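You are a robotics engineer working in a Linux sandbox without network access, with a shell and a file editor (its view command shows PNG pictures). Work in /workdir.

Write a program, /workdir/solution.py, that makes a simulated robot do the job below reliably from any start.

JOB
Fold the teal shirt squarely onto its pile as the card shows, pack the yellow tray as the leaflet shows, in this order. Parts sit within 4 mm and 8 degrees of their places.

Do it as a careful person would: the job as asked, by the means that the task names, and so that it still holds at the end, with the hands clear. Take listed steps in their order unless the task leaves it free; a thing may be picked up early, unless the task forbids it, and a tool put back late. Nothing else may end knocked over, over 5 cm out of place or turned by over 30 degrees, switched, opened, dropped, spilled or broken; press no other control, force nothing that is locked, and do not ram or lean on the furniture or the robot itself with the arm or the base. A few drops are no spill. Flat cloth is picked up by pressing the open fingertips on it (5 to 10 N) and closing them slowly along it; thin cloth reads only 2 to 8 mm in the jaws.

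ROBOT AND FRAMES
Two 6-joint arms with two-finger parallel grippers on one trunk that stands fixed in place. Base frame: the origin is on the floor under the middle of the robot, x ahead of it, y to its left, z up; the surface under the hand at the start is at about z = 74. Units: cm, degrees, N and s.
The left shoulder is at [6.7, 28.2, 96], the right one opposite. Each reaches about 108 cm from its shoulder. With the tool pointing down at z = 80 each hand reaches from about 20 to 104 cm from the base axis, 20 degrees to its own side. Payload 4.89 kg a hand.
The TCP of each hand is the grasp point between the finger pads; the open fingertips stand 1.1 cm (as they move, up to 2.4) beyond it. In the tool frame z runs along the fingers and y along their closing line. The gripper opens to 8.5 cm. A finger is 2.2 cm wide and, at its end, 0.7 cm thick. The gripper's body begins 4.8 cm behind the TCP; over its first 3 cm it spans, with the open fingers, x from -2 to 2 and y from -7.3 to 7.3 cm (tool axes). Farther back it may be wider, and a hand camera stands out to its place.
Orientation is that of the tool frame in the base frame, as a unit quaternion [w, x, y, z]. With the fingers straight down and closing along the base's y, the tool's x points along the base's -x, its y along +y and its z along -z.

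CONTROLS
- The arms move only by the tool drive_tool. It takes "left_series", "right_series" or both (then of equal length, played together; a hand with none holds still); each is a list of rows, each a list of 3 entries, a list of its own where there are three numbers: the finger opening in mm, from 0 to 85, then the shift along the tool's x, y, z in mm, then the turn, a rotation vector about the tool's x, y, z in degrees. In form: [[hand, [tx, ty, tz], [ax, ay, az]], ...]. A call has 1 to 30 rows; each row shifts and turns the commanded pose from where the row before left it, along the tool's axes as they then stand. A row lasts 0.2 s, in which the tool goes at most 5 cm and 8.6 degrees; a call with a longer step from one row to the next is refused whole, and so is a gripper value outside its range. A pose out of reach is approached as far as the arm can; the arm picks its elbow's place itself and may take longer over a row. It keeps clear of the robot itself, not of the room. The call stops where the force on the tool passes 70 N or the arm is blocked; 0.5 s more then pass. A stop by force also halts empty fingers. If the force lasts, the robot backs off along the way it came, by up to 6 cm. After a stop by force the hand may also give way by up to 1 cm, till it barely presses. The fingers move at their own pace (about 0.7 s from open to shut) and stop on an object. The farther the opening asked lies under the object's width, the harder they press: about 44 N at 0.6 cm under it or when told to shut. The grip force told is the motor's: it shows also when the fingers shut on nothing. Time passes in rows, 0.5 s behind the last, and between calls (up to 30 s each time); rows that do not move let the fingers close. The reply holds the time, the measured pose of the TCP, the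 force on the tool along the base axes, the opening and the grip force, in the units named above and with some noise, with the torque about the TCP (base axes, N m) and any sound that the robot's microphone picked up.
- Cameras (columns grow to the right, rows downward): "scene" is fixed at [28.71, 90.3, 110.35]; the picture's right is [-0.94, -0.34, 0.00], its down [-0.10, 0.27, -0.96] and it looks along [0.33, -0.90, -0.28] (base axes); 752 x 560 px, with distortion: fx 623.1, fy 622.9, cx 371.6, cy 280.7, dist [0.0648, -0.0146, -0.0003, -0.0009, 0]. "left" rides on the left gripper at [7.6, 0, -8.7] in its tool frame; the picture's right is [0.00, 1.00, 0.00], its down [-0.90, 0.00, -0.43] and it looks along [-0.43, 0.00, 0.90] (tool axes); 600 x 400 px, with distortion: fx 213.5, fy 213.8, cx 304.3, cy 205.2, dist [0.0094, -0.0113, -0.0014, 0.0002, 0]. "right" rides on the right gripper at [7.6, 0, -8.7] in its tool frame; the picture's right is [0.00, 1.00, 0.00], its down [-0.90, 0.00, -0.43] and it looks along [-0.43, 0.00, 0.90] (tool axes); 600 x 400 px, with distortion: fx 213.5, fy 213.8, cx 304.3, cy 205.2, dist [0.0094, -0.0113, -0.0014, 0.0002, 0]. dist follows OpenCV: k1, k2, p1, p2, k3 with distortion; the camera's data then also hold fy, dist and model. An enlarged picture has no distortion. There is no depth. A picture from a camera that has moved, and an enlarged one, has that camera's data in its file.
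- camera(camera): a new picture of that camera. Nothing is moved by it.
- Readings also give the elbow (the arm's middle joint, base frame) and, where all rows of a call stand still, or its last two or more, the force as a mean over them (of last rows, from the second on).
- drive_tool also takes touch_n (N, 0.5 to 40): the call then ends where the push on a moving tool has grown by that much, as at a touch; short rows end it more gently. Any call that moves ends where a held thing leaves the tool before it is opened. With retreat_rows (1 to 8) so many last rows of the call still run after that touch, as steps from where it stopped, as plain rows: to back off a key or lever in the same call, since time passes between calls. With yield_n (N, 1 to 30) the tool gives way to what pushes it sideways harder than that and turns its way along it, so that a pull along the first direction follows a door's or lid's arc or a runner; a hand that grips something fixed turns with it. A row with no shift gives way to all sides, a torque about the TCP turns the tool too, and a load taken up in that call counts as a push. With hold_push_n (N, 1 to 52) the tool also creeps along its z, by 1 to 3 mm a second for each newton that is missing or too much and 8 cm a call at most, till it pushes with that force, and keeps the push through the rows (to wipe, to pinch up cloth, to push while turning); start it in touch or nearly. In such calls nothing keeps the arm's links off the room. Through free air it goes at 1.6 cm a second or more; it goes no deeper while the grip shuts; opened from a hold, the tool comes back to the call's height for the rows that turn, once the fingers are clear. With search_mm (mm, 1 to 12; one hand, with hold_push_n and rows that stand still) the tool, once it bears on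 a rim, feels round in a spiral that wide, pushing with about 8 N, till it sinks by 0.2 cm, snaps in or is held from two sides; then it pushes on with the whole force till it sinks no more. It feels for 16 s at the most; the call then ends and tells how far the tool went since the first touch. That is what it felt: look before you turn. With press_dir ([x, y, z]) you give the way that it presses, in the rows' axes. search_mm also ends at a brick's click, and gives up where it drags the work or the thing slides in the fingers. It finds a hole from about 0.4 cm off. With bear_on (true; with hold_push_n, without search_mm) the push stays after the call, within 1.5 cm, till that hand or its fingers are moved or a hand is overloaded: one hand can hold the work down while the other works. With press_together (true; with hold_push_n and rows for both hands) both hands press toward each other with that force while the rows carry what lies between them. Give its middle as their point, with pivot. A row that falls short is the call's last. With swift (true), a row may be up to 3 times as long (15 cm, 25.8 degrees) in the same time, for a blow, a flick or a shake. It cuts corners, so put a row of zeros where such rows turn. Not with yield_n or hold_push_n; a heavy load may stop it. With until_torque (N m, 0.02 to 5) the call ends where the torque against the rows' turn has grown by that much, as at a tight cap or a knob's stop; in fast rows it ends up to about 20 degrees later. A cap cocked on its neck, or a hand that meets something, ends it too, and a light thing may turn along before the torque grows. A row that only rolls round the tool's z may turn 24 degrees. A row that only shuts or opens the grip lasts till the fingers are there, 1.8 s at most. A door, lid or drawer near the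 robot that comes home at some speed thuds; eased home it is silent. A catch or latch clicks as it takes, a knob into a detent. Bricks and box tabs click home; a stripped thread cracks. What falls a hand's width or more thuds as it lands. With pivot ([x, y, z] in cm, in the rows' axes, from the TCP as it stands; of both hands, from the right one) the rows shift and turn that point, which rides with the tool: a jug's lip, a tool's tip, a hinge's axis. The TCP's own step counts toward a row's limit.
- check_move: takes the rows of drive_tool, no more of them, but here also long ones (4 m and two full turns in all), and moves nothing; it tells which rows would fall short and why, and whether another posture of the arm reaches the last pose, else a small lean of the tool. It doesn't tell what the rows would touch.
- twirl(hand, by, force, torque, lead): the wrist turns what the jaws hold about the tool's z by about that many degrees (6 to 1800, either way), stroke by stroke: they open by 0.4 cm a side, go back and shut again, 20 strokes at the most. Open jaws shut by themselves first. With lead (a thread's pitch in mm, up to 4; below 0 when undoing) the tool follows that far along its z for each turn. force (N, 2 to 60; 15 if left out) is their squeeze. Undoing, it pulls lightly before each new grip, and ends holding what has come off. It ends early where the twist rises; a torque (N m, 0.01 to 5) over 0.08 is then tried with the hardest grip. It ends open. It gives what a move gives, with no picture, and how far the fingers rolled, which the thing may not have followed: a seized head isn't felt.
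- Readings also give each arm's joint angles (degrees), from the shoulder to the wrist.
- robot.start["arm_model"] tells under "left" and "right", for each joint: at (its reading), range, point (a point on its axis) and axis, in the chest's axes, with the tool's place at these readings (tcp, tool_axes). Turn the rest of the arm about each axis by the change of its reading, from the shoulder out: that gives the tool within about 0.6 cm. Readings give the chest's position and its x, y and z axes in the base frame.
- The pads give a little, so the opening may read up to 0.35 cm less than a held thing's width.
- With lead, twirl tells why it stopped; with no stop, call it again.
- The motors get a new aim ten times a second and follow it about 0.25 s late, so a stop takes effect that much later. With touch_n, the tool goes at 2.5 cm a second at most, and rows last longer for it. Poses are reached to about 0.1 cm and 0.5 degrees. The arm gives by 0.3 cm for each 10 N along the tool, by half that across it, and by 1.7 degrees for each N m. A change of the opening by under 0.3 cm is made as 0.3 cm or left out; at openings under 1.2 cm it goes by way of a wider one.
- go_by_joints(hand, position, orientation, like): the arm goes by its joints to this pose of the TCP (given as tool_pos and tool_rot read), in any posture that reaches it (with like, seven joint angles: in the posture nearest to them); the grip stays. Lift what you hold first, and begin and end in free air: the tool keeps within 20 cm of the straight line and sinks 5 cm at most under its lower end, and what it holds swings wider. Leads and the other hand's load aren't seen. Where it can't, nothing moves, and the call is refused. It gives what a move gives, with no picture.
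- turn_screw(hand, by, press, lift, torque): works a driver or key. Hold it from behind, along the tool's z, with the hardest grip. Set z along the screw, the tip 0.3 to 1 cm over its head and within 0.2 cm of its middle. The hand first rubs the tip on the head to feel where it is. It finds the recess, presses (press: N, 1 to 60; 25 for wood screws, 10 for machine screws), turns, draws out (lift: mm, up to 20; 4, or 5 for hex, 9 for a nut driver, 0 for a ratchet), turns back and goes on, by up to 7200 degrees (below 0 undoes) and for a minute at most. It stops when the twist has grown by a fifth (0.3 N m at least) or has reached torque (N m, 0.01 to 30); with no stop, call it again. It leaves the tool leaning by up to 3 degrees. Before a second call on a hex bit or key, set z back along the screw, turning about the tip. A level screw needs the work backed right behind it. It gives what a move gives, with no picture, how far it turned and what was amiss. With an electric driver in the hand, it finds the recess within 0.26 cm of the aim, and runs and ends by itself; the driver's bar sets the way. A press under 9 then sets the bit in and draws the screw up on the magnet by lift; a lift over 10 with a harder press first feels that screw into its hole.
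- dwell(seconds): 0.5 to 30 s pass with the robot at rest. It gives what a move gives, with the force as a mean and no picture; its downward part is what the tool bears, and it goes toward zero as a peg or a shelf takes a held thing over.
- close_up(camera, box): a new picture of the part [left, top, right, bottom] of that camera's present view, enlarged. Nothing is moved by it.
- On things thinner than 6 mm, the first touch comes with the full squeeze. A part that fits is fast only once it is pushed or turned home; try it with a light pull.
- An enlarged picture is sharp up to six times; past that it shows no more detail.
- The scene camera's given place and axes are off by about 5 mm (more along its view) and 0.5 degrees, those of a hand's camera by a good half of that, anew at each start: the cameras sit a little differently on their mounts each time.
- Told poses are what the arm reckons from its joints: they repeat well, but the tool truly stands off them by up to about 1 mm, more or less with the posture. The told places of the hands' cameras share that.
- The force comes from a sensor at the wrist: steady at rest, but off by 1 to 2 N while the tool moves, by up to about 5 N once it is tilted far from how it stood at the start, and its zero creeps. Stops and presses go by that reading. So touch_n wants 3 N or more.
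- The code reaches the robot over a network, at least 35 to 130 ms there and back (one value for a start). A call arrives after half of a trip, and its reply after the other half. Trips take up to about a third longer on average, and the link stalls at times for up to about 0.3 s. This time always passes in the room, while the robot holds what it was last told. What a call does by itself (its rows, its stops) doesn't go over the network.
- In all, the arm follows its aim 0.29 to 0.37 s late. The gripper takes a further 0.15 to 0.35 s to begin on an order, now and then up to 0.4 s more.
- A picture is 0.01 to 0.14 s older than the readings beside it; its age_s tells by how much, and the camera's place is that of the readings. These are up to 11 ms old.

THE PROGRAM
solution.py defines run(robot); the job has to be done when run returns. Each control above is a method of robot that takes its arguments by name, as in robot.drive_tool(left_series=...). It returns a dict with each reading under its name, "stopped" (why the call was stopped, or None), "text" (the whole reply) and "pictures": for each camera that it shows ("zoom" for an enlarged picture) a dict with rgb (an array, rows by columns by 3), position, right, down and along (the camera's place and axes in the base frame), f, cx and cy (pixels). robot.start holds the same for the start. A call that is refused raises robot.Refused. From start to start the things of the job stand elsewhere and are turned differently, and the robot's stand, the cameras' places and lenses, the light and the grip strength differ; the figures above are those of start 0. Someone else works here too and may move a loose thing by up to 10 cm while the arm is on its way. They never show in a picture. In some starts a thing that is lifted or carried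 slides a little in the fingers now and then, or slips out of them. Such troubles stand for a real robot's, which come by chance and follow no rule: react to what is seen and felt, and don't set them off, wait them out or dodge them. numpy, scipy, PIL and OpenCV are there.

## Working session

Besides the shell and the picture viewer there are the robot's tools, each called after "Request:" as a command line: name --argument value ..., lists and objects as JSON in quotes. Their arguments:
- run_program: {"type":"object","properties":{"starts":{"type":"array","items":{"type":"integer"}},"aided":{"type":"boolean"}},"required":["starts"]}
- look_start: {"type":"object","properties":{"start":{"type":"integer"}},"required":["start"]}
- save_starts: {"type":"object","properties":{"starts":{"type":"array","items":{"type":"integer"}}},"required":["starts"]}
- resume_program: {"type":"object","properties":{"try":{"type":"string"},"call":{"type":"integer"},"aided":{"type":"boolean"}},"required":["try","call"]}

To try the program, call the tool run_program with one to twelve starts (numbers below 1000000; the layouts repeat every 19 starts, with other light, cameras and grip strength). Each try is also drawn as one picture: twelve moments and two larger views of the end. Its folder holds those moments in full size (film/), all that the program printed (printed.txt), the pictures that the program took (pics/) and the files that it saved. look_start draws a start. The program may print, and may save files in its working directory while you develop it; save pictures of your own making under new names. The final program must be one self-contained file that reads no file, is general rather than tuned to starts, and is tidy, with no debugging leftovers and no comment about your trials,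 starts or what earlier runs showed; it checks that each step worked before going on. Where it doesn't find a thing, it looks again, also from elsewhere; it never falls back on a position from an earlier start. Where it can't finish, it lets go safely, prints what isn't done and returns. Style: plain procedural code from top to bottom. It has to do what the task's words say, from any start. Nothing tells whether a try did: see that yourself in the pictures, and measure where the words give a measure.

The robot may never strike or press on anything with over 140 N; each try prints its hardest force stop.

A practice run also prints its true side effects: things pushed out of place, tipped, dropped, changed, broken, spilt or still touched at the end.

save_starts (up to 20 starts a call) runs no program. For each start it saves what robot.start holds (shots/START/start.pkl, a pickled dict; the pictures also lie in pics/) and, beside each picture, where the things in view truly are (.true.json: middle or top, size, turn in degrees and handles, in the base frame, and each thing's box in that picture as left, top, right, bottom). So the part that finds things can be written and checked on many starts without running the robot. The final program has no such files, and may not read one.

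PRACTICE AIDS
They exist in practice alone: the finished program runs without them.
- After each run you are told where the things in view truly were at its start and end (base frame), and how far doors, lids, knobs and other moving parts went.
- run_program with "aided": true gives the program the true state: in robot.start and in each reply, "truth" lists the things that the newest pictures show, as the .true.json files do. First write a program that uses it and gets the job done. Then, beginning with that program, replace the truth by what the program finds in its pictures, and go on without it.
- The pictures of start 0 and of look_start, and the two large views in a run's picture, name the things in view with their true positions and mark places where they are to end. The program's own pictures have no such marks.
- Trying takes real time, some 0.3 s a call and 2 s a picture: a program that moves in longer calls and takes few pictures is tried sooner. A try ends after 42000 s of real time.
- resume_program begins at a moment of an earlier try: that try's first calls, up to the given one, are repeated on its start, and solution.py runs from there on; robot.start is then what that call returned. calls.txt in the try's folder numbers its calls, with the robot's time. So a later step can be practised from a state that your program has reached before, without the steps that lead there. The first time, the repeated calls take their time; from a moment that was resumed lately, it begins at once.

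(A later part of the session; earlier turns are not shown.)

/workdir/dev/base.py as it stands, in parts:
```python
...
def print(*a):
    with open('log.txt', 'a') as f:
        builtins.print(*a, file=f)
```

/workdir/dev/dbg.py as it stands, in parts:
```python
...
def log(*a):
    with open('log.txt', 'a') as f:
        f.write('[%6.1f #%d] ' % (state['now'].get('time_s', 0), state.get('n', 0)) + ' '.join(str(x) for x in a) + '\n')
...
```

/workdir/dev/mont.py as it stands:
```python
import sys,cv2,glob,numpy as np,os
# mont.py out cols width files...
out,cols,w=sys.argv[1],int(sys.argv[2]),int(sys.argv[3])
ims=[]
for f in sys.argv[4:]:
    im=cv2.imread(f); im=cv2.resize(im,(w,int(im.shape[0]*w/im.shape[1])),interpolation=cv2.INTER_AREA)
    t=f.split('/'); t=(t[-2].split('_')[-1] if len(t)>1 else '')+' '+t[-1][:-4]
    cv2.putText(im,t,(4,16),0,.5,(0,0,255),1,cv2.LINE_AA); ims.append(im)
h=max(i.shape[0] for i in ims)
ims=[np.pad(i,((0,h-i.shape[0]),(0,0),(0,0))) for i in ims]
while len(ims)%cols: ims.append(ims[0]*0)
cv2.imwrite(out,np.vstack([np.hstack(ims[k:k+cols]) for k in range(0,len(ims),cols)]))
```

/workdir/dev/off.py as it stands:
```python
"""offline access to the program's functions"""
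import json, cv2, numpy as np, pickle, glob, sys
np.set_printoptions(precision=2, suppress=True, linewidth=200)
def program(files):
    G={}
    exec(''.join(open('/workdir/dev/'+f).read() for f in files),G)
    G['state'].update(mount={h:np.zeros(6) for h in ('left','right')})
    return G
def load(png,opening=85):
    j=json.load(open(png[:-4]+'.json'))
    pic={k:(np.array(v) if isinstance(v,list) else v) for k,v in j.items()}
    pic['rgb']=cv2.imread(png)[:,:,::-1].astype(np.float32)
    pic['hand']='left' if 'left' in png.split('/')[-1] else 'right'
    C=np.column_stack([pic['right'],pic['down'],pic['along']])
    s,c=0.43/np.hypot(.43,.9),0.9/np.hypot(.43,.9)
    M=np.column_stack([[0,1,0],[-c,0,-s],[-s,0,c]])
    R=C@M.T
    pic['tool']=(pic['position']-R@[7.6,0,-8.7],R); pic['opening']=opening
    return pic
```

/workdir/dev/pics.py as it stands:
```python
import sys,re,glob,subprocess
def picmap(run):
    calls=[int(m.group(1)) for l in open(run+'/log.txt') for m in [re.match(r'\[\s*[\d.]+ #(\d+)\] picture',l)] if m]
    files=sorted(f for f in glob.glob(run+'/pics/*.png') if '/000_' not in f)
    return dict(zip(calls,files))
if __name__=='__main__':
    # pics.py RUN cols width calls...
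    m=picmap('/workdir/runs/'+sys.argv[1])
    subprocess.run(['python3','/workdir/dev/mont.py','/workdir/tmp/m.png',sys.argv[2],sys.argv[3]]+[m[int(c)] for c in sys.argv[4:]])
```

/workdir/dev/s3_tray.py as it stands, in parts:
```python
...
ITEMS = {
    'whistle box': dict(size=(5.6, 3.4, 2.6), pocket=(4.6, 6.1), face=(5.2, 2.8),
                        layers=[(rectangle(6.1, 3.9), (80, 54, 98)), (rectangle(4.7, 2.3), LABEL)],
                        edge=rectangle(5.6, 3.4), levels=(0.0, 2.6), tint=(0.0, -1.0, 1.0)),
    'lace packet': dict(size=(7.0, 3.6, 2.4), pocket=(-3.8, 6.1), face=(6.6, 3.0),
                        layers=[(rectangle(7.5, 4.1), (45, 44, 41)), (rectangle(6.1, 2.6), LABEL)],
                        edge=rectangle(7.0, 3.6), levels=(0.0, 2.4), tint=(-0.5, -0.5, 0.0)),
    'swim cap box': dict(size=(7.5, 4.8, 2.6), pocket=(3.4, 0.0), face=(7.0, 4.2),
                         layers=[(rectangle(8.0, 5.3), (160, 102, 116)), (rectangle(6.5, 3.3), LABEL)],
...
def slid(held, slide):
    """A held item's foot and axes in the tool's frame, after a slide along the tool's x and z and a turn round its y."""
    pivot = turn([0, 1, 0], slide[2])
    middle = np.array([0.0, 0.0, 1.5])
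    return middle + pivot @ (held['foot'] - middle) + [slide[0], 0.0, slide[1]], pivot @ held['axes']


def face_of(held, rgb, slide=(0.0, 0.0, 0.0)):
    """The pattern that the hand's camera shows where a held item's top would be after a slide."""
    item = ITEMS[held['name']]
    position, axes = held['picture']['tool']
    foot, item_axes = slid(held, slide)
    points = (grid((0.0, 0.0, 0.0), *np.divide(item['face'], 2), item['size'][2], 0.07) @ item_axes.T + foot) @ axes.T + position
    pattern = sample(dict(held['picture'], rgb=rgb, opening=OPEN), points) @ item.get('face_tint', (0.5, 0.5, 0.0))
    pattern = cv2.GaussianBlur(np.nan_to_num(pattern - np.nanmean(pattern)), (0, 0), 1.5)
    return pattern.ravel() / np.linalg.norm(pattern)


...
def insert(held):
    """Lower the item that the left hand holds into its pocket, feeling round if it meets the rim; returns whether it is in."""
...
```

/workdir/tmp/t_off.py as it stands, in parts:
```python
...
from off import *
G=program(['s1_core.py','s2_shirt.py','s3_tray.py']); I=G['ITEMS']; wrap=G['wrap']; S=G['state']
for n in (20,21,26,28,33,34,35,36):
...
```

Request:
run_program --starts '[3,7,17,9,10,5,22,24]' --aided true

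```text
start 3: the program ran to its end; ended at 355 s after 240 calls; force stops 0; side effects: none; picture: runs/017_start3/film.png
truly, at the start (base frame, cm): teal sports shirt middle [67.4, 5.0, 74.2], its own corners (two of the hem, then the upper outer ends) [[44.3, -11.7, 74.2], [44.3, 21.6, 74.2], [78.9, 30.2, 74.3], [78.9, -20.2, 74.3]], the middle of its top edge [87.7, 5.0, 74.2], 100% lying open; sports tray middle [56.1, 39.2, 74.6], turned 25.0 degrees; sock roll middle [73.9, 37.7, 75.7], turned 88.0 degrees; wristband middle [75.2, 49.0, 75.6], turned 49.0 degrees; pin tin middle [73.2, 60.9, 75.3], turned -150.0 degrees; swim cap box middle [82.6, 36.4, 75.3], turned 150.0 degrees; lace packet middle [82.6, -42.4, 75.2], turned 26.0 degrees; whistle box middle [83.1, -29.8, 75.3], turned -91.0 degrees; folded sports shirt middle [60.9, -32.5, 77.1], turned -84.0 degrees; folded sports shirt middle [60.9, -31.8, 75.0], turned -87.0 degrees; tray leaflet middle [98.9, 44.3, 87.3], turned -89.0 degrees
truly, at the end (base frame, cm): teal sports shirt middle [67.4, 5.0, 74.2], its own corners (two of the hem, then the upper outer ends) [[44.3, -11.7, 74.2], [44.3, 21.6, 74.2], [78.9, 30.2, 74.3], [78.9, -20.2, 74.3]], the middle of its top edge [87.7, 5.0, 74.2], 100% lying open; sports tray middle [56.1, 39.2, 74.6], turned 25.0 degrees; sock roll middle [73.9, 37.7, 75.7], turned 88.0 degrees; wristband middle [75.2, 49.0, 75.6], turned 49.0 degrees; pin tin middle [73.2, 60.9, 75.3], turned -150.0 degrees; swim cap box middle [69.3, 39.9, 77.3], turned -176.0 degrees; lace packet middle [50.1, 43.1, 75.6], turned 25.0 degrees; whistle box middle [57.7, 46.7, 75.7], turned -155.0 degrees; folded sports shirt middle [60.9, -32.5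, 77.1], turned -84.0 degrees; folded sports shirt middle [60.9, -31.8, 75.0], turned -87.0 degrees
EXC RuntimeError('swim cap box: the swim cap box was not found')

start 7: the program ran to its end; ended at 285 s after 195 calls; force stops 0; side effects: none; picture: runs/017_start7/film.png
truly, at the start (base frame, cm): teal sports shirt middle [67.4, -10.0, 74.2], its own corners (two of the hem, then the upper outer ends) [[44.2, -26.7, 74.2], [44.3, 6.6, 74.2], [78.9, 15.2, 74.3], [78.9, -35.3, 74.3]], the middle of its top edge [87.7, -10.0, 74.2], 100% lying open; sports tray middle [52.3, 28.9, 74.6], turned -99.0 degrees; sock roll middle [71.3, 17.6, 75.7], turned 0.0 degrees; wristband middle [60.5, 44.2, 75.6], turned 51.0 degrees; pin tin middle [81.8, 23.7, 75.3], turned -10.0 degrees; swim cap box middle [77.0, 36.5, 75.3], turned 3.0 degrees; lace packet middle [77.6, -40.5, 75.2], turned 148.0 degrees; whistle box middle [77.5, -59.8, 75.3], turned 43.0 degrees; folded sports shirt middle [56.3, -50.5, 77.1], turned -95.0 degrees; folding card middle [100.4, -24.0, 87.3], turned -90.0 degrees; folded sports shirt middle [56.1, -50.6, 75.0], turned -98.0 degrees
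truly, at the end (base frame, cm): teal sports shirt middle [67.4, -10.0, 74.2], its own corners (two of the hem, then the upper outer ends) [[44.2, -26.7, 74.2], [44.3, 6.6, 74.2], [78.9, 15.2, 74.3], [78.9, -35.3, 74.3]], the middle of its top edge [87.7, -10.0, 74.2], 100% lying open; sports tray middle [52.3, 28.9, 74.6], turned -99.0 degrees; sock roll middle [46.6, 32.9, 76.1], turned 81.0 degrees; wristband middle [45.2, 24.8, 76.0], turned 131.0 degrees; pin tin middle [53.1, 34.0, 75.7], turned -96.0 degrees; swim cap box middle [51.7, 25.6, 75.7], turned 81.0 degrees; lace packet middle [59.0, 31.7, 75.6], turned -99.0 degrees; whistle box middle [57.5, 23.3, 75.7], turned 81.0 degrees; folded sports shirt middle [56.3, -50.5, 77.1], turned -95.0 degrees; folded sports shirt middle [56.1, -50.6, 75.0], turned -98.0 degrees

start 17: the program ran to its end; ended at 265 s after 180 calls; force stops 0; side effects: none; picture: runs/017_start17/film.png
truly, at the start (base frame, cm): teal sports shirt middle [79.7, -9.3, 74.2], its own corners (two of the hem, then the upper outer ends) [[57.0, -26.5, 74.2], [56.2, 6.8, 74.2], [90.5, 16.2, 74.3], [91.8, -34.3, 74.3]], the middle of its top edge [100.0, -8.8, 74.2], 100% lying open; sports tray middle [68.3, 40.0, 74.6], turned 147.0 degrees; sock roll middle [77.5, 14.1, 75.7], turned -70.0 degrees; wristband middle [88.2, 47.0, 75.6], turned -159.0 degrees; pin tin middle [87.0, 36.9, 75.3], turned -91.0 degrees; swim cap box middle [93.1, 23.7, 75.3], turned -61.0 degrees; lace packet middle [103.9, -57.3, 75.2], turned 37.0 degrees; whistle box middle [98.3, -43.3, 75.3], turned -121.0 degrees; folded sports shirt middle [71.6, -52.3, 77.1], turned -82.0 degrees; folded sports shirt middle [71.6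, -51.4, 75.0], turned -84.0 degrees
truly, at the end (base frame, cm): teal sports shirt middle [79.7, -9.3, 74.2], its own corners (two of the hem, then the upper outer ends) [[57.0, -26.5, 74.2], [56.2, 6.8, 74.2], [90.6, 16.2, 74.2], [91.8, -34.3, 74.3]], the middle of its top edge [100.0, -8.8, 74.2], 100% lying open; sports tray middle [68.3, 40.0, 74.6], turned 147.0 degrees; sock roll middle [74.2, 43.6, 76.1], turned -33.0 degrees; wristband middle [67.3, 48.1, 76.0], turned 168.0 degrees; pin tin middle [72.7, 37.1, 75.7], turned -30.0 degrees; swim cap box middle [65.3, 41.8, 75.7], turned -33.0 degrees; lace packet middle [68.1, 32.8, 75.6], turned -33.0 degrees; whistle box middle [61.1, 37.4, 75.7], turned 147.0 degrees; folded sports shirt middle [71.6, -52.3, 77.1], turned -82.0 degrees; folded sports shirt middle [71.6, -51.4, 75.0], turned -84.0 degrees

start 9: the program ran to its end; ended at 270 s after 169 calls; force stops 0; side effects: none; picture: runs/017_start9/film.png
truly, at the start (base frame, cm): teal sports shirt middle [75.2, -4.1, 74.2], its own corners (two of the hem, then the upper outer ends) [[52.7, -21.5, 74.2], [51.5, 11.7, 74.2], [85.7, 21.5, 74.4], [87.5, -28.9, 74.3]], the middle of its top edge [95.5, -3.4, 74.2], 100% lying open; sports tray middle [67.2, 22.6, 74.6], turned -84.0 degrees; sock roll middle [93.7, 26.3, 75.7], turned -49.0 degrees; wristband middle [70.3, 49.6, 75.6], turned -157.0 degrees; pin tin middle [79.0, 39.3, 75.3], turned 170.0 degrees; swim cap box middle [83.4, 48.7, 75.3], turned 52.0 degrees; lace packet middle [86.2, -49.4, 75.2], turned -80.0 degrees; whistle box middle [98.9, -45.1, 75.3], turned 170.0 degrees
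truly, at the end (base frame, cm): teal sports shirt middle [75.2, -4.1, 74.2], its own corners (two of the hem, then the upper outer ends) [[52.7, -21.5, 74.2], [51.5, 11.7, 74.2], [85.7, 21.5, 74.4], [87.5, -28.9, 74.3]], the middle of its top edge [95.5, -3.4, 74.2], 100% lying open; sports tray middle [67.2, 22.6, 74.6], turned -84.0 degrees; sock roll middle [93.7, 26.3, 75.7], turned -49.0 degrees; wristband middle [70.3, 49.6, 75.6], turned -157.0 degrees; pin tin middle [79.0, 39.3, 75.3], turned 170.0 degrees; swim cap box middle [83.4, 48.7, 75.3], turned 52.0 degrees; lace packet middle [86.2, -49.4, 75.2], turned -80.0 degrees; whistle box middle [75.2, 13.4, 76.2], turned 170.0 degrees; folded sports shirt middle [66.5, -44.4, 77.1], turned -82.0 degrees; folded sports shirt middle [66.5, -43.6, 75.0], turned -84.0 degrees
EXC RuntimeError('whistle box: the whistle box was not found')

start 10: the program ran to its end; ended at 336 s after 201 calls; force stops 0; side effects: none; picture: runs/017_start10/film.png
truly, at the start (base frame, cm): teal sports shirt middle [82.4, -5.0, 74.2], its own corners (two of the hem, then the upper outer ends) [[59.2, -21.7, 74.2], [59.3, 11.6, 74.2], [93.9, 20.2, 74.3], [93.9, -30.3, 74.3]], the middle of its top edge [102.7, -5.0, 74.2], 100% lying open; sports tray middle [68.6, 31.2, 74.6], turned -100.0 degrees; sock roll middle [83.7, 22.3, 75.7], turned -83.0 degrees; wristband middle [95.9, 41.2, 75.6], turned -166.0 degrees; pin tin middle [85.5, 45.3, 75.3], turned -91.0 degrees; swim cap box middle [95.9, 30.7, 75.3], turned -67.0 degrees; lace packet middle [98.0, -40.7, 75.2], turned 120.0 degrees; whistle box middle [99.9, -55.8, 75.3], turned -79.0 degrees; folded sports shirt middle [74.9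, -44.2, 77.1], turned -109.0 degrees; folded sports shirt middle [74.8, -43.6, 75.0], turned -112.0 degrees
truly, at the end (base frame, cm): teal sports shirt middle [82.4, -5.0, 74.2], its own corners (two of the hem, then the upper outer ends) [[59.2, -21.7, 74.2], [59.3, 11.6, 74.2], [93.9, 20.2, 74.3], [93.9, -30.3, 74.3]], the middle of its top edge [102.7, -5.0, 74.2], 100% lying open; sports tray middle [68.6, 31.2, 74.6], turned -100.0 degrees; sock roll middle [83.7, 22.3, 75.7], turned -83.0 degrees; wristband middle [95.9, 41.2, 75.6], turned -166.0 degrees; pin tin middle [85.5, 45.3, 75.3], turned -91.0 degrees; swim cap box middle [95.9, 30.7, 75.3], turned -67.0 degrees; lace packet middle [70.4, 17.0, 75.2], turned 120.0 degrees; whistle box middle [73.9, 25.5, 75.7], turned 80.0 degrees; folded sports shirt middle [74.9, -44.2, 77.1], turned -109.0 degrees; folded sports shirt middle [74.8, -43.6, 75.0], turned -112.0 degrees
EXC RuntimeError('lace packet: the lace packet was not found')

start 5: the program ran to its end; ended at 288 s after 189 calls; force stops 0; side effects: none; picture: runs/017_start5/film.png
truly, at the start (base frame, cm): teal sports shirt middle [82.4, -15.0, 74.2], its own corners (two of the hem, then the upper outer ends) [[59.2, -31.7, 74.2], [59.3, 1.6, 74.2], [93.9, 10.2, 74.3], [93.9, -40.3, 74.3]], the middle of its top edge [102.7, -15.0, 74.2], 100% lying open; sports tray middle [67.2, 20.6, 74.6], turned -98.0 degrees; sock roll middle [83.8, 41.2, 75.7], turned -29.0 degrees; wristband middle [95.2, 29.1, 75.6], turned -161.0 degrees; pin tin middle [89.1, 14.2, 75.3], turned 31.0 degrees; swim cap box middle [86.5, 24.7, 75.3], turned -16.0 degrees; lace packet middle [94.3, -49.1, 75.2], turned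 137.0 degrees; whistle box middle [100.0, -40.6, 75.3], turned -150.0 degrees; folded sports shirt middle [71.6, -51.7, 77.1], turned -95.0 degrees; folded sports shirt middle [71.5, -51.8, 75.0], turned -97.0 degrees; folding card middle [115.4, -29.0, 87.3], turned -90.0 degrees
truly, at the end (base frame, cm): teal sports shirt middle [82.4, -15.0, 74.2], its own corners (two of the hem, then the upper outer ends) [[59.2, -31.7, 74.2], [59.3, 1.6, 74.2], [93.9, 10.2, 74.3], [93.9, -40.3, 74.3]], the middle of its top edge [102.7, -15.0, 74.2], 100% lying open; sports tray middle [67.2, 20.9, 74.6], turned -98.0 degrees; sock roll middle [61.4, 24.9, 76.1], turned 82.0 degrees; wristband middle [60.2, 16.6, 76.4], turned -77.0 degrees; pin tin middle [68.0, 26.1, 75.7], turned 84.0 degrees; swim cap box middle [66.7, 17.5, 75.7], turned 82.0 degrees; lace packet middle [73.8, 23.7, 75.6], turned -98.0 degrees; whistle box middle [72.5, 15.4, 75.7], turned -99.0 degrees; folded sports shirt middle [71.6, -51.7, 77.1], turned -95.0 degrees; folded sports shirt middle [71.5, -51.8, 75.0], turned -97.0 degrees

start 22: the program ran to its end; ended at 283 s after 177 calls; force stops 0; side effects: none; picture: runs/017_start22/film.png
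truly, at the start (base frame, cm): teal sports shirt middle [67.4, 5.0, 74.2], its own corners (two of the hem, then the upper outer ends) [[44.2, -11.7, 74.2], [44.3, 21.6, 74.2], [78.9, 30.2, 74.3], [78.9, -20.3, 74.3]], the middle of its top edge [87.7, 5.0, 74.2], 100% lying open; sports tray middle [56.1, 39.1, 74.6], turned 25.0 degrees; sock roll middle [73.9, 37.7, 75.7], turned 88.0 degrees; wristband middle [75.2, 49.0, 75.6], turned 49.0 degrees; pin tin middle [73.3, 60.8, 75.3], turned -150.0 degrees; swim cap box middle [82.6, 36.4, 75.3], turned 150.0 degrees; lace packet middle [82.6, -42.5, 75.2], turned 26.0 degrees; whistle box middle [83.0, -29.9, 75.3], turned -91.0 degrees; folded sports shirt middle [60.9, -32.5, 77.1], turned -84.0 degrees; folded sports shirt middle [60.9, -31.8, 75.0], turned -87.0 degrees; tray leaflet middle [98.9, 44.2, 87.3], turned -89.0 degrees
truly, at the end (base frame, cm): teal sports shirt middle [67.4, 5.0, 74.2], its own corners (two of the hem, then the upper outer ends) [[44.2, -11.7, 74.2], [44.3, 21.6, 74.2], [78.9, 30.2, 74.3], [78.9, -20.3, 74.3]], the middle of its top edge [87.7, 5.0, 74.2], 100% lying open; sports tray middle [56.1, 39.1, 74.6], turned 25.0 degrees; sock roll middle [73.9, 37.7, 75.7], turned 88.0 degrees; wristband middle [75.2, 49.0, 75.6], turned 49.0 degrees; pin tin middle [73.3, 60.8, 75.3], turned -150.0 degrees; swim cap box middle [82.6, 36.4, 75.3], turned 150.0 degrees; lace packet middle [63.4, 26.9, 75.2], turned 26.0 degrees; whistle box middle [57.7, 46.6, 75.7], turned 25.0 degrees; folded sports shirt middle [60.9, -32.5, 77.1], turned -84.0 degrees; folded sports shirt middle [60.9, -31.8, 75.0], turned -87.0 degrees; tray leaflet middle [98.9, 44.2, 87.3], turned -89.0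 degrees
EXC RuntimeError('lace packet: the lace packet was not found')

start 24: the program ran to its end; ended at 417 s after 254 calls; force stops 0; side effects: none; picture: runs/017_start24/film.png
truly, at the start (base frame, cm): teal sports shirt middle [82.4, -15.0, 74.2], its own corners (two of the hem, then the upper outer ends) [[59.2, -31.7, 74.2], [59.3, 1.6, 74.2], [93.9, 10.2, 74.3], [93.9, -40.3, 74.3]], the middle of its top edge [102.7, -15.0, 74.2], 100% lying open; sports tray middle [67.2, 20.6, 74.6], turned -98.0 degrees; sock roll middle [83.8, 41.2, 75.7], turned -29.0 degrees; wristband middle [95.2, 29.1, 75.6], turned -161.0 degrees; pin tin middle [89.1, 14.2, 75.3], turned 31.0 degrees; swim cap box middle [86.5, 24.7, 75.3], turned -16.0 degrees; lace packet middle [94.3, -49.1, 75.2], turned 137.0 degrees; whistle box middle [100.0, -40.6, 75.3], turned -150.0 degrees; folded sports shirt middle [71.6, -51.7, 77.1], turned -95.0 degrees; folded sports shirt middle [71.5, -51.8, 75.0], turned -97.0 degrees
truly, at the end (base frame, cm): teal sports shirt middle [82.4, -15.0, 74.2], its own corners (two of the hem, then the upper outer ends) [[59.2, -31.7, 74.2], [59.3, 1.6, 74.2], [93.9, 10.2, 74.3], [93.9, -40.3, 74.3]], the middle of its top edge [102.7, -15.0, 74.2], 100% lying open; sports tray middle [67.2, 20.6, 74.6], turned -98.0 degrees; sock roll middle [83.8, 41.2, 75.7], turned -29.0 degrees; wristband middle [95.2, 29.1, 75.6], turned -161.0 degrees; pin tin middle [84.2, 14.9, 75.3], turned 31.0 degrees; swim cap box middle [66.7, 17.3, 75.7], turned 82.0 degrees; lace packet middle [73.8, 23.5, 75.6], turned -98.0 degrees; whistle box middle [72.6, 15.2, 75.7], turned -98.0 degrees; folded sports shirt middle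 [71.6, -51.7, 77.1], turned -95.0 degrees; folded sports shirt middle [71.5, -51.8, 75.0], turned -97.0 degrees
EXC RuntimeError('swim cap box: the swim cap box was not found')
```

```bash
cd /workdir; for s in 3 9 10 5 22 24; do echo == $s; grep -E "follow|seated|sits|trouble|true c|left the tool|set_aside" runs/017_start$s/log.txt | python3 -c "
import sys,re
L=[l.rstrip() for l in sys.stdin]
out=[]
for i,l in enumerate(L):
    t=l[9:130]
    if 'follow' in l:
        f=t.split(']')[-1].split()
        if float(f[1])>0.06: out.append(t+' | '+(L[i+1].split('tool')[1] if 'true c' in L[i+1] else ''))
    elif 'true c' in l: pass
    elif 'seated' in l:
        if abs(float(t.split()[2]))>0.1: out.append(t)
    elif 'sits' in l:
        if float(t.split()[-1])<0.7: out.append(t)
    elif '> set_aside' in l: out.append(t[:45])
    elif '< set_aside' in l: pass
    else: out.append(t)
print('\n'.join(out))
"; done
```

```text
== 3
50] > set_aside ({name: whistle box, hand: ri
67] follow whistle box [ 0.26 -0.33  2.44] 0.29 0.32 |  [-0.04 -0.04  2.26] tilt 0 was [0.03 0.   2.27]
71] follow whistle box [ 0.24 -0.31  2.35] 0.27 0.30 |  [0.   0.04 2.25] tilt 0 was [0.03 0.   2.27]
82] > set_aside ({name: lace packet, hand: ri
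114] NOTE stopped in row 9 (left hand): the held thing left the tool; the commanded pose is now the  []
114] trouble the left hand did not arrive (stopped in row 9 (left hand): the held thing left the tool; the commanded pose
156] trouble the swim cap box was not found
198] trouble the swim cap box was not found
240] trouble the swim cap box was not found
== 9
48] > set_aside ({name: whistle box, hand: ri
85] trouble the whistle box was not found
127] trouble the whistle box was not found
169] trouble the whistle box was not found
== 10
48] > set_aside ({name: whistle box, hand: ri
50] follow whistle box [0.13 0.11 1.13] 0.11 0.95 |  [0.1  0.07 2.07] tilt 1 was [-0.02  0.01  1.89]
65] follow whistle box [ 0.02 -0.02 -1.41] 0.32 0.33 |  [ 0.11 -0.02  2.22] tilt 0 was [0.01 0.   2.23]
69] follow whistle box [ 0.03 -0.03 -1.33] 0.32 0.34 |  [ 0.1  -0.05  2.24] tilt 0 was [0.01 0.   2.23]
80] > set_aside ({name: lace packet, hand: ri
82] follow lace packet [ 0.   -0.   -0.61] 0.08 0.08 |  [ 0.14 -0.02  2.35] tilt 0 was [-0.05  0.    2.32]
117] trouble the lace packet was not found
159] trouble the lace packet was not found
201] trouble the lace packet was not found
== 5
47] > set_aside ({name: pin tin, hand: left, 
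62] > set_aside ({name: whistle box, hand: ri
79] follow whistle box [-0.15  0.17 -1.61] 0.32 0.33 |  [ 0.1  -0.03  2.21] tilt 0 was [0.04 0.   2.25]
83] follow whistle box [-0.12  0.14 -1.41] 0.35 0.36 |  [0.02 0.06 2.29] tilt 0 was [0.04 0.   2.25]
94] > set_aside ({name: lace packet, hand: ri
111] follow lace packet [ 0.06 -0.09 -0.22] 0.07 0.08 |  [0.03 0.02 2.31] tilt 0 was [ 0.06 -0.    2.32]
115] follow lace packet [ 0.07 -0.09 -0.13] 0.08 0.09 |  [ 0.09 -0.02  2.33] tilt 0 was [ 0.06 -0.    2.32]
127] follow swim cap box [ 0.01  0.   -0.02] 0.18 0.18 |  [-0.04 -0.02  1.96] tilt 0 was [-0.02 -0.    2.01]
131] follow swim cap box [ 0.02 -0.01  0.19] 0.19 0.19 |  [0.02 0.07 2.01] tilt 0 was [-0.02 -0.    2.01]
143] follow pin tin [-0.06  0.05  0.86] 0.20 0.22 |  [-0.16  0.03  2.16] tilt 0 was [-0.09 -0.    2.23]
147] follow pin tin [-0.11  0.08  0.37] 0.21 0.22 |  [-0.15  0.03  2.21] tilt 0 was [-0.09 -0.    2.23]
159] follow wristband [-0.01  0.32  4.02] 0.17 0.27 |  [-0.03 -0.01  1.79] tilt 0 was [ 0.09 -0.01  1.81]
163] follow wristband [ 0.01  0.52 -4.07] 0.11 1.19 |  [ 0.   -0.01  1.8 ] tilt 12 was [ 0.09 -0.01  1.81]
163] seated -0.13 4.58 (-0.20, -0.50, 1.40)
170] sits wristband [0.15 0.  ] 0.45
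188] sits wristband [0.15 0.  ] 0.40
== 22
47] trouble the whistle box has been moved
71] > set_aside ({name: whistle box, hand: ri
73] follow whistle box [-0.03  0.02 -0.94] 0.13 0.13 |  [0.11 0.01 1.96] tilt 0 was [-0.05 -0.01  1.93]
88] follow whistle box [ 0.1  -0.13 -0.24] 0.15 0.16 |  [ 0.02 -0.    2.26] tilt 0 was [ 0.01 -0.01  2.3 ]
92] follow whistle box [ 0.12 -0.16  0.06] 0.14 0.15 |  [ 0.07 -0.    2.25] tilt 0 was [ 0.01 -0.01  2.3 ]
103] > set_aside ({name: lace packet, hand: r
105] follow lace packet [-0.    0.08 -0.94] 0.05 0.07 |  [ 0.08 -0.02  2.38] tilt 0 was [-0.02  0.01  2.33]
129] trouble the lace packet was not found
158] trouble the lace packet was not found
177] trouble the lace packet was not found
== 24
47] > set_aside ({name: pin tin, hand: left, 
62] > set_aside ({name: whistle box, hand: ri
64] follow whistle box [ 0.03 -0.02  1.28] 0.06 0.10 |  [0.39 0.02 2.13] tilt 0 was [-0.01 -0.01  2.26]
79] follow whistle box [-0.04  0.07 -0.03] 0.13 0.13 |  [ 0.12 -0.03  2.29] tilt 0 was [0.03 0.01 2.3 ]
83] follow whistle box [-0.1   0.14 -0.34] 0.11 0.11 |  [0.04 0.03 2.31] tilt 0 was [0.03 0.01 2.3 ]
94] > set_aside ({name: lace packet, hand: ri
111] follow lace packet [ 0.03 -0.04 -1.37] 0.41 0.43 |  [-0.   -0.04  2.25] tilt 0 was [-0.02  0.    2.34]
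115] follow lace packet [-0.01  0.01 -1.71] 0.38 0.39 |  [ 0.05 -0.04  2.36] tilt 1 was [-0.02  0.    2.34]
127] follow swim cap box [ 0.45  1.44 24.13] 0.92 1.19 |  [ 0.02 -0.03  2.09] tilt 0 was [-0.01 -0.    2.07]
127] trouble the swim cap box slipped out of the fingers
170] trouble the swim cap box was not found
212] trouble the swim cap box was not found
254] trouble the swim cap box was not found
```

```bash
cd /workdir; python3 - <<'EOF'
import sys,re; sys.path.insert(0,'dev')
from pics import picmap
import cv2, numpy as np
ims=[]
for run,c in (('017_start24',127),('017_start24',111),('017_start5',79),('017_start5',163)):
    m=picmap('runs/'+run); ks=sorted(m); i=ks.index(c)
    a,b=[cv2.imread(m[k])[150:330,220:390] for k in (ks[i-1],ks[i])]
    ims.append(cv2.resize(np.vstack([a,b]),None,fx=2.3,fy=2.3))
cv2.imwrite('tmp/m.png',np.hstack(ims))
EOF
```

```text
(no output)
```

View /workdir/tmp/m.png

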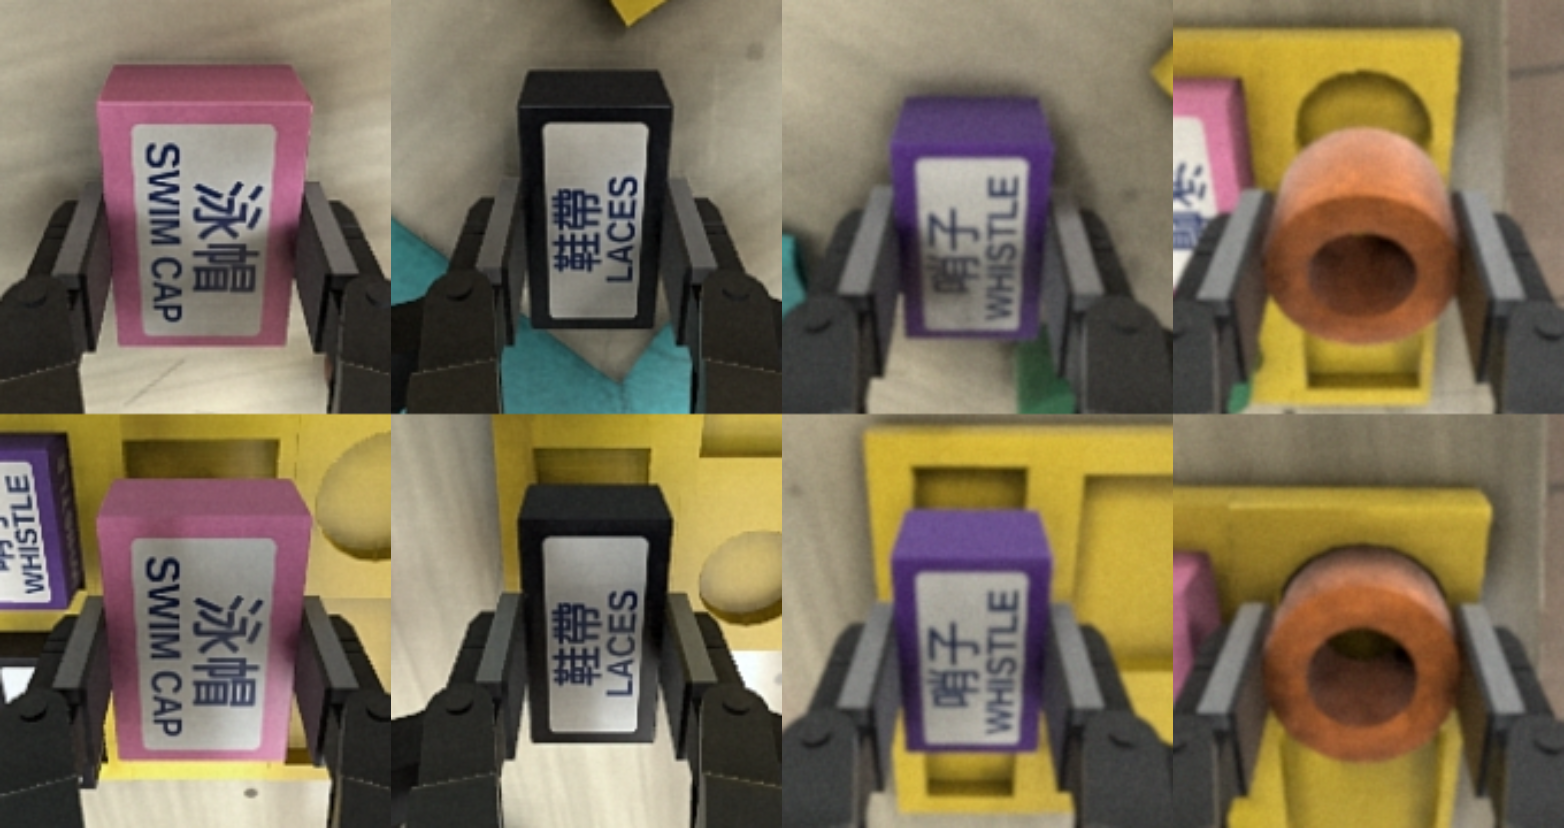

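```bash
cd /workdir; cat > tmp/t_face.py <<'EOF'
import sys,re,pickle; sys.path.insert(0,'dev')
from off import *
G=program(['s1_core.py','s2_shirt.py','s3_tray.py'])
def mount(run):
    l=[l for l in open(run+'/log.txt') if '] mount' in l][0]
    return eval(l.split('mount ')[1].replace('array','np.array').replace('. ,','.,'))
run='runs/017_start24'
G['state']['mount']=mount(run); print(G['state']['mount'])
H=pickle.load(open(run+'/held.pkl','rb'))
ims=[]
for held,pic,_ in H[-3:]:
    held['picture']['rgb']=held['picture']['rgb'].astype(np.float32)
    f=G['ITEMS'][held['name']]['face']; shape=G['grid']((0,0,0),f[0]/2,f[1]/2,0,0.07).shape[:2]
    a=G['face_of'](held,held['picture']['rgb']).reshape(shape); b=G['face_of'](held,pic['rgb'].astype(np.float32)).reshape(shape)
    print(held['name'],held['foot'],((a-b)**2).sum())
    im=np.hstack([a,b,a-b])*3000+128
    ims.append(cv2.resize(np.clip(im,0,255).astype(np.uint8),(500,380)))
cv2.imwrite('tmp/m.png',np.hstack(ims))
EOF
python3 tmp/t_face.py
```

```text
{'left': array([-0.15, -0.01, -0.29, -0.06,  0.08,  0.04]), 'right': array([ 0.23,  0.28,  0.56,  0.11, -0.03, -0.12])}
lace packet [ 0.08 -0.    3.51] 0.0286485638711552
lace packet [-0.01  0.    3.54] 0.4264092119162327
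lace packet [-0.01  0.    3.54] 0.38957088545707796
```

View /workdir/tmp/m.png

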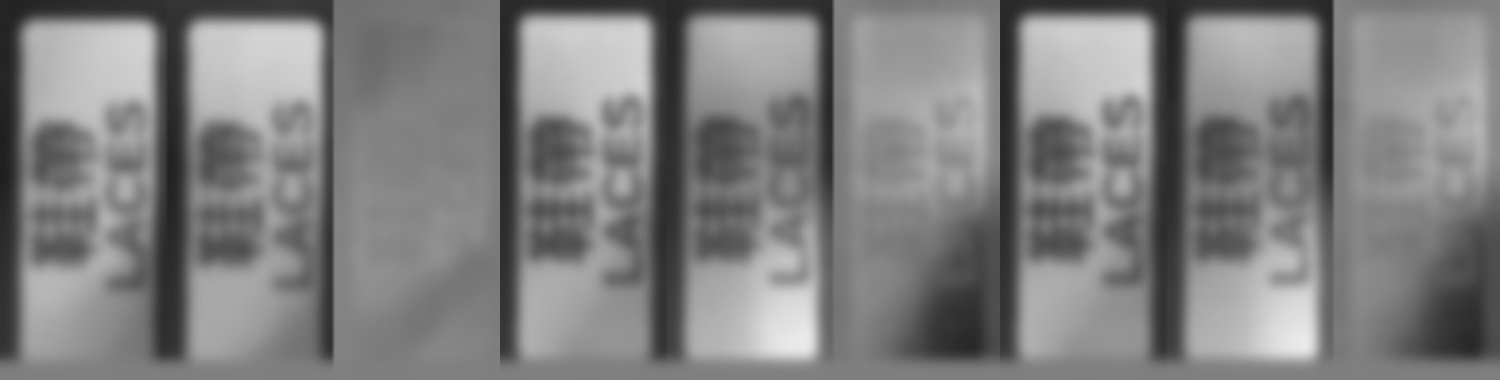

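```bash
cd /workdir; python3 - <<'EOF'
s=open('dev/s3_tray.py').read()
s=s.replace('''    pattern = cv2.GaussianBlur(np.nan_to_num(pattern - np.nanmean(pattern)), (0, 0), 1.5)
''','''    pattern = np.nan_to_num(pattern - np.nanmean(pattern))
    pattern = cv2.GaussianBlur(pattern, (0, 0), 1.5) - cv2.GaussianBlur(pattern, (0, 0), 4.0)
''').replace("face=(5.2, 2.8)","face=(4.8, 2.8)").replace("face=(6.6, 3.0)","face=(6.0, 3.0)").replace("face=(7.0, 4.2)","face=(6.2, 4.2)")
open('dev/s3_tray.py','w').write(s)
EOF
cat > tmp/t_face.py <<'EOF'
import sys,re,pickle; sys.path.insert(0,'dev')
from off import *
G=program(['s1_core.py','s2_shirt.py','s3_tray.py'])
from scipy.optimize import minimize
def mount(run):
    l=[l for l in open(run+'/log.txt') if '] mount' in l][0]
    return eval(l.split('mount ')[1].replace('array','np.array').replace('. ,','.,'))
for run in sorted(glob.glob('runs/017_*')):
    G['state']['mount']=mount(run)
    out=[]
    for held,pic,_ in pickle.load(open(run+'/held.pkl','rb')):
        held['picture']['rgb']=held['picture']['rgb'].astype(np.float32); rgb=pic['rgb'].astype(np.float32)
        a=G['face_of'](held,held['picture']['rgb'])
        m=lambda s:((G['face_of'](held,rgb,s)-a)**2).sum()
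        xs=np.arange(-1,1.01,0.05); v=[m((x,0,0)) for x in xs]
        out.append('%s %.2f/%.2f@%.2f'%(held['name'][:3],m((0,0,0)),min(v),xs[np.argmin(v)]))
    print(run[9:],' | '.join(out))
EOF
python3 tmp/t_face.py
```

```text
start10 whi 1.98/0.19@0.20 | whi 0.10/0.10@0.00 | whi 0.10/0.10@0.00 | lac 0.03/0.03@0.00
start17 whi 0.01/0.01@0.00 | whi 0.03/0.03@0.00 | whi 0.03/0.03@0.00 | lac 0.02/0.02@0.00 | lac 0.07/0.07@0.00 | lac 0.07/0.07@0.00 | swi 0.03/0.03@0.00 | swi 0.03/0.03@0.00 | pin 0.03/0.03@0.00 | pin 0.03/0.03@0.00 | wri 0.29/0.29@0.00 | wri 0.21/0.21@0.00 | soc 0.04/0.04@0.00 | soc 0.04/0.04@0.00
start22 whi 0.08/0.08@0.00 | whi 0.05/0.05@0.00 | whi 0.04/0.04@0.00 | lac 0.08/0.08@0.00
start24 pin 0.01/0.01@0.00 | whi 0.03/0.03@0.00 | whi 0.07/0.07@0.00 | whi 0.07/0.07@0.00 | lac 0.01/0.01@0.00 | lac 0.07/0.07@0.00 | lac 0.06/0.06@0.00
start3 whi 0.01/0.01@0.00 | whi 0.07/0.07@0.00 | whi 0.07/0.07@0.00 | lac 0.03/0.03@0.00 | lac 0.00/0.00@0.00 | lac 0.00/0.00@0.00
start5 pin 0.02/0.02@0.00 | whi 0.02/0.02@0.00 | whi 0.08/0.08@0.00 | whi 0.08/0.08@0.00 | lac 0.01/0.01@0.00 | lac 0.02/0.02@0.00 | lac 0.03/0.03@0.00 | swi 0.04/0.04@0.00 | swi 0.04/0.04@0.00 | pin 0.08/0.08@0.00 | pin 0.08/0.08@0.00 | wri 0.32/0.32@0.00 | wri 1.32/0.33@0.45 | wri 0.03/0.03@0.00 | soc 0.03/0.03@0.00 | soc 0.03/0.03@0.00
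start7 lac 0.00/0.00@0.00 | soc 0.00/0.00@0.00 | whi 0.77/0.14@0.30 | whi 0.02/0.02@0.00 | whi 0.02/0.02@0.00 | lac 0.02/0.02@0.00 | lac 0.03/0.03@0.00 | lac 0.03/0.03@0.00 | swi 0.11/0.11@0.00 | swi 0.12/0.12@0.00 | pin 0.08/0.08@0.00 | pin 0.08/0.08@0.00 | wri 0.15/0.15@0.00 | wri 0.09/0.09@0.00 | soc 0.07/0.07@0.00 | soc 0.06/0.06@0.00
start9 whi 0.02/0.02@0.00
```

```bash
cd /workdir; python3 - <<'EOF'
import sys,re; sys.path.insert(0,'dev')
from pics import picmap
import subprocess
fs=[]
for run,c,offs in (('017_start3',114,(0,1)),('017_start10',82,(2,)),('017_start22',105,(2,))):
    m=picmap('runs/'+run); ks=[k for k in sorted(m) if k>c]
    fs+=[m[ks[o]] for o in offs]; print(run,[ks[o] for o in offs])
subprocess.run(['python3','dev/mont.py','tmp/m.png','2','700']+fs)
EOF
ls runs/017_start3/film; grep -A14 "105\] follow" runs/017_start22/log.txt | cut -c1-150;  grep -B3 -A3 "#114" runs/017_start3/log.txt | cut -c1-250
```

```text
017_start3 [117, 119]
017_start10 [92]
017_start22 [115]
00_0s.png
01_21s.png
02_44s.png
03_66s.png
04_89s.png
05_113s.png
06_140s.png
07_176s.png
08_210s.png
09_251s.png
10_312s.png
11_355s.png
[ 169.8 #105] follow lace packet [-0.    0.08 -0.94] 0.05 0.07
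[ 169.8 #105]    true centre in tool [ 0.08 -0.02  2.38] tilt 0 was [-0.02  0.01  2.33]
[ 169.8 #105]    grip 33.0 35.699999999999996 8.5
[ 173.2 #107] NOTE stopped in row 6 (right hand): the force on the tool changed by as much as was asked; the  []
[ 176.2 #108] < set_aside None open 85.3 52.1 cpu 0.3
[ 181.4 #111] picture {'camera': 'left'}
[ 183.0 #113] picture {'camera': 'left'}
[ 183.0 #113] > survey ()
[ 185.4 #115] picture {'camera': 'left'}
[ 187.2 #117] picture {'camera': 'left'}
[ 189.4 #119] picture {'camera': 'left'}
[ 194.7 #122] picture {'camera': 'right'}
[ 197.8 #124] picture {'camera': 'right'}
[ 200.6 #126] picture {'camera': 'right'}
[ 200.6 #126] < survey None open 85.3 84.8 cpu 4.1
[ 164.8 #110] picture {'camera': 'left'}
[ 168.2 #113] picture {'camera': 'left'}
[ 168.2 #113] < pick {name: swim cap box, hand: left, foot: [-0.03  0.    3.41], heading: -29.93, yaw: -29.93, picture: {pic}} open 47.6 85.3 cpu 0.0
[ 170.4 #114] NOTE stopped in row 9 (left hand): the held thing left the tool; the commanded pose is now the  []
[ 170.4 #114] trouble the left hand did not arrive (stopped in row 9 (left hand): the held thing left the tool; the commanded pose is now the measured one)
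[ 172.9 #115] > survey ()
[ 174.4 #117] picture {'camera': 'left'}
[ 176.3 #119] picture {'camera': 'left'}
```

View /workdir/tmp/m.png

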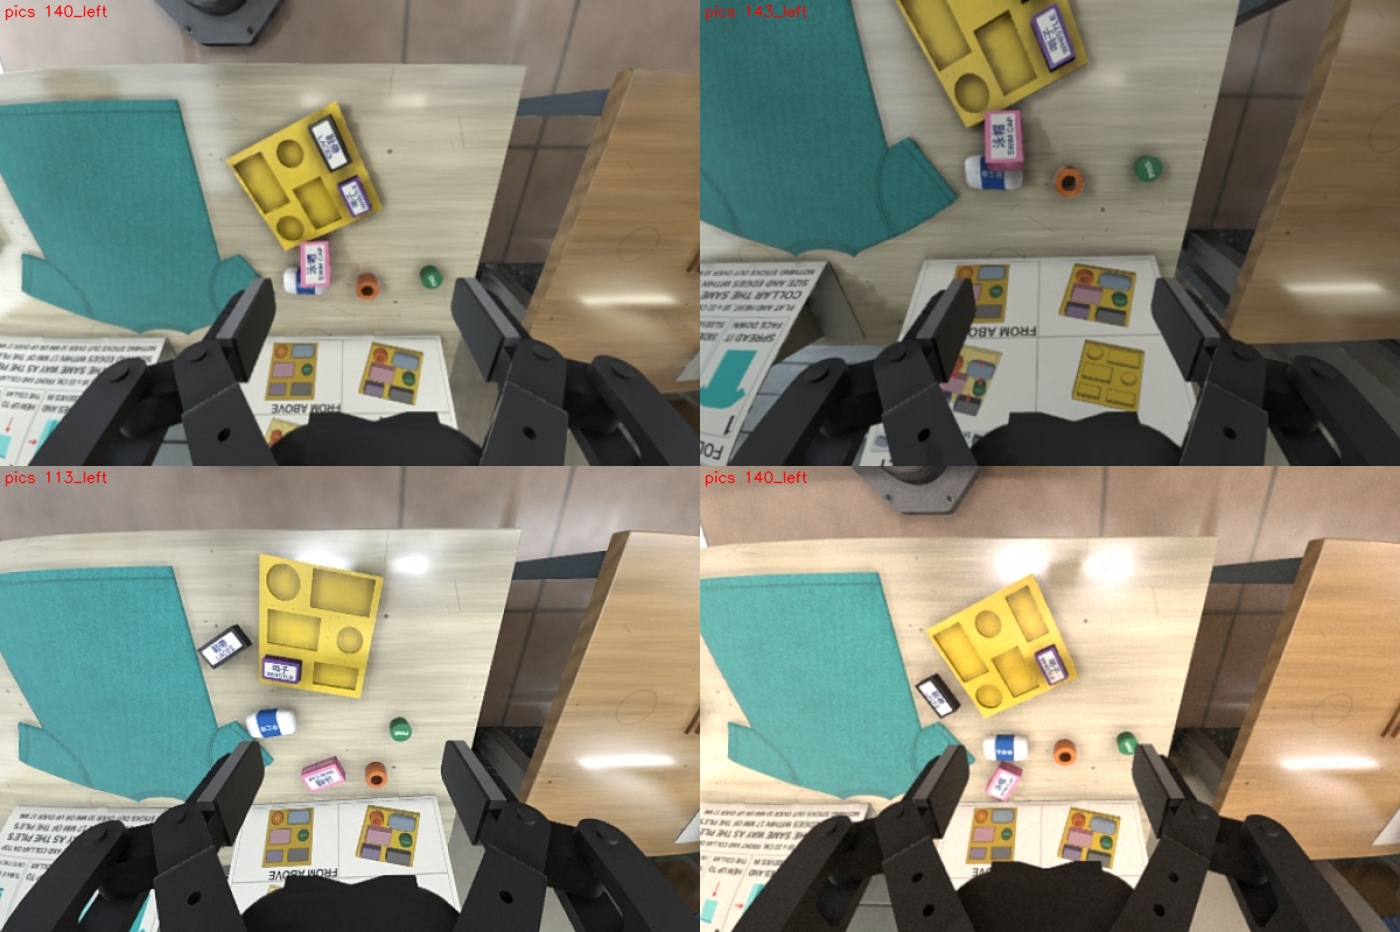

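```bash
cd /workdir; cat tmp/t_off.py; ls -d runs/013*; cat dev/t_run2.py
```

```text
import sys,time; sys.path.insert(0,'/workdir/dev')
from off import *
G=program(['s1_core.py','s2_shirt.py','s3_tray.py']); I=G['ITEMS']; wrap=G['wrap']; S=G['state']
for n in (20,21,26,28,33,34,35,36):
    T,P=pickle.load(open(f'/workdir/runs/013_start{n}/T.pkl','rb'))
    for p in P.values(): p['rgb']=p['rgb'].astype(np.float32)
    S.update(mount={h:np.zeros(6) for h in ('left','right')},things={},packed=[],table=np.r_[T['teal sports shirt']['centre'][:2],0])
    G['look']=lambda *a,**k:P['left0']; G['look_round']=lambda *a:[P['tray%d'%k] for k in range(3)]
    m=G['search'](P['left0'],[(G['TRAY'],(185,160,52))],75.3,G['point'](S['table'],-6,32),(20,26),range(0,180,4),.5)[1]
    G['find_tray'](); t=S['things']['tray']; pics=G['look_round']()
    out=[n,round(m,2),t-np.r_[T['sports tray']['centre'][:2],T['sports tray']['yaw']],round(G['pocket_shade'](pics,t)),round(G['pocket_shade'](pics,t+[0,0,180]))]
    c=np.r_[T['pin tin']['centre'][:2],0]; pl,_=G['fit_item']('pin tin',[P['pin tin']],c)
    out.append(round(wrap(G['lettering_heading'](P['pin tin'],pl)-T['pin tin']['yaw'],180),1))
    pile=G['search'](P['right0'],[(G['PILE'],G['TEAL_COLOUR'])],77.5,G['point'](S['table'],-10,-39),(15,15),range(-45,46,3),.5)
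    out+=[pile[0],round(pile[1],2)]
    seq=iter([P['left0'],P['left1'],P['left0'],P['right0'],P['right1'],P['right0']]); G['look']=lambda *a,**k:next(seq)
    t0=time.time(); G['survey']()
    out+=[np.array([np.linalg.norm(S['things'][k][:2]-T[k]['centre'][:2]) if k in S['things'] else -1 for k in I]),round(time.time()-t0,1)]
    print(*out)
for n in (0,4,5,10,11,13,17,6):
    f=sorted(glob.glob(f'/workdir/runs/011_start{n}/pics/*right.png'))[2]
    print(G['search'](load(f),[(G['SHIRT'],G['TEAL_COLOUR'])],74,(68,-8),(26,30),range(-21,22,3),.6),end=' ')
runs/013_start20
runs/013_start21
runs/013_start26
runs/013_start28
runs/013_start33
runs/013_start34
runs/013_start35
runs/013_start36


def run(robot):
    import pickle
    state.update(robot=robot, now=dict(robot.start), grip={hand: OPEN for hand in HANDS},
                 mount={hand: np.zeros(6) for hand in HANDS})
    T = {t['name']: t for t in robot.start['truth']}
    withdraw(*HANDS)
    P = {}
    def keep(key, p):
        p = dict(p, rgb=p['rgb'].astype(np.uint8)); P[key] = p
    shirt = np.r_[T['teal sports shirt']['centre'][:2], 0]
    for hand in HANDS:
        keep(hand + '0', look(hand, point(shirt, -10, 40 * SIDE[hand]), 44))
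        keep(hand + '1', look(hand, point(shirt, 10, 40 * SIDE[hand]), 40))
    tray = T['sports tray']['centre']
    for k, p in enumerate(look_round('left', tray, 28)): keep('tray%d' % k, p)
    for name in ('sock roll', 'wristband', 'pin tin', 'swim cap box', 'lace packet', 'whistle box'):
        c = T[name]['centre']; hand = 'left' if c[1] > 0 else 'right'
        keep(name, look(hand, c, 22))
    pickle.dump((T, P), open('T.pkl', 'wb'))
```

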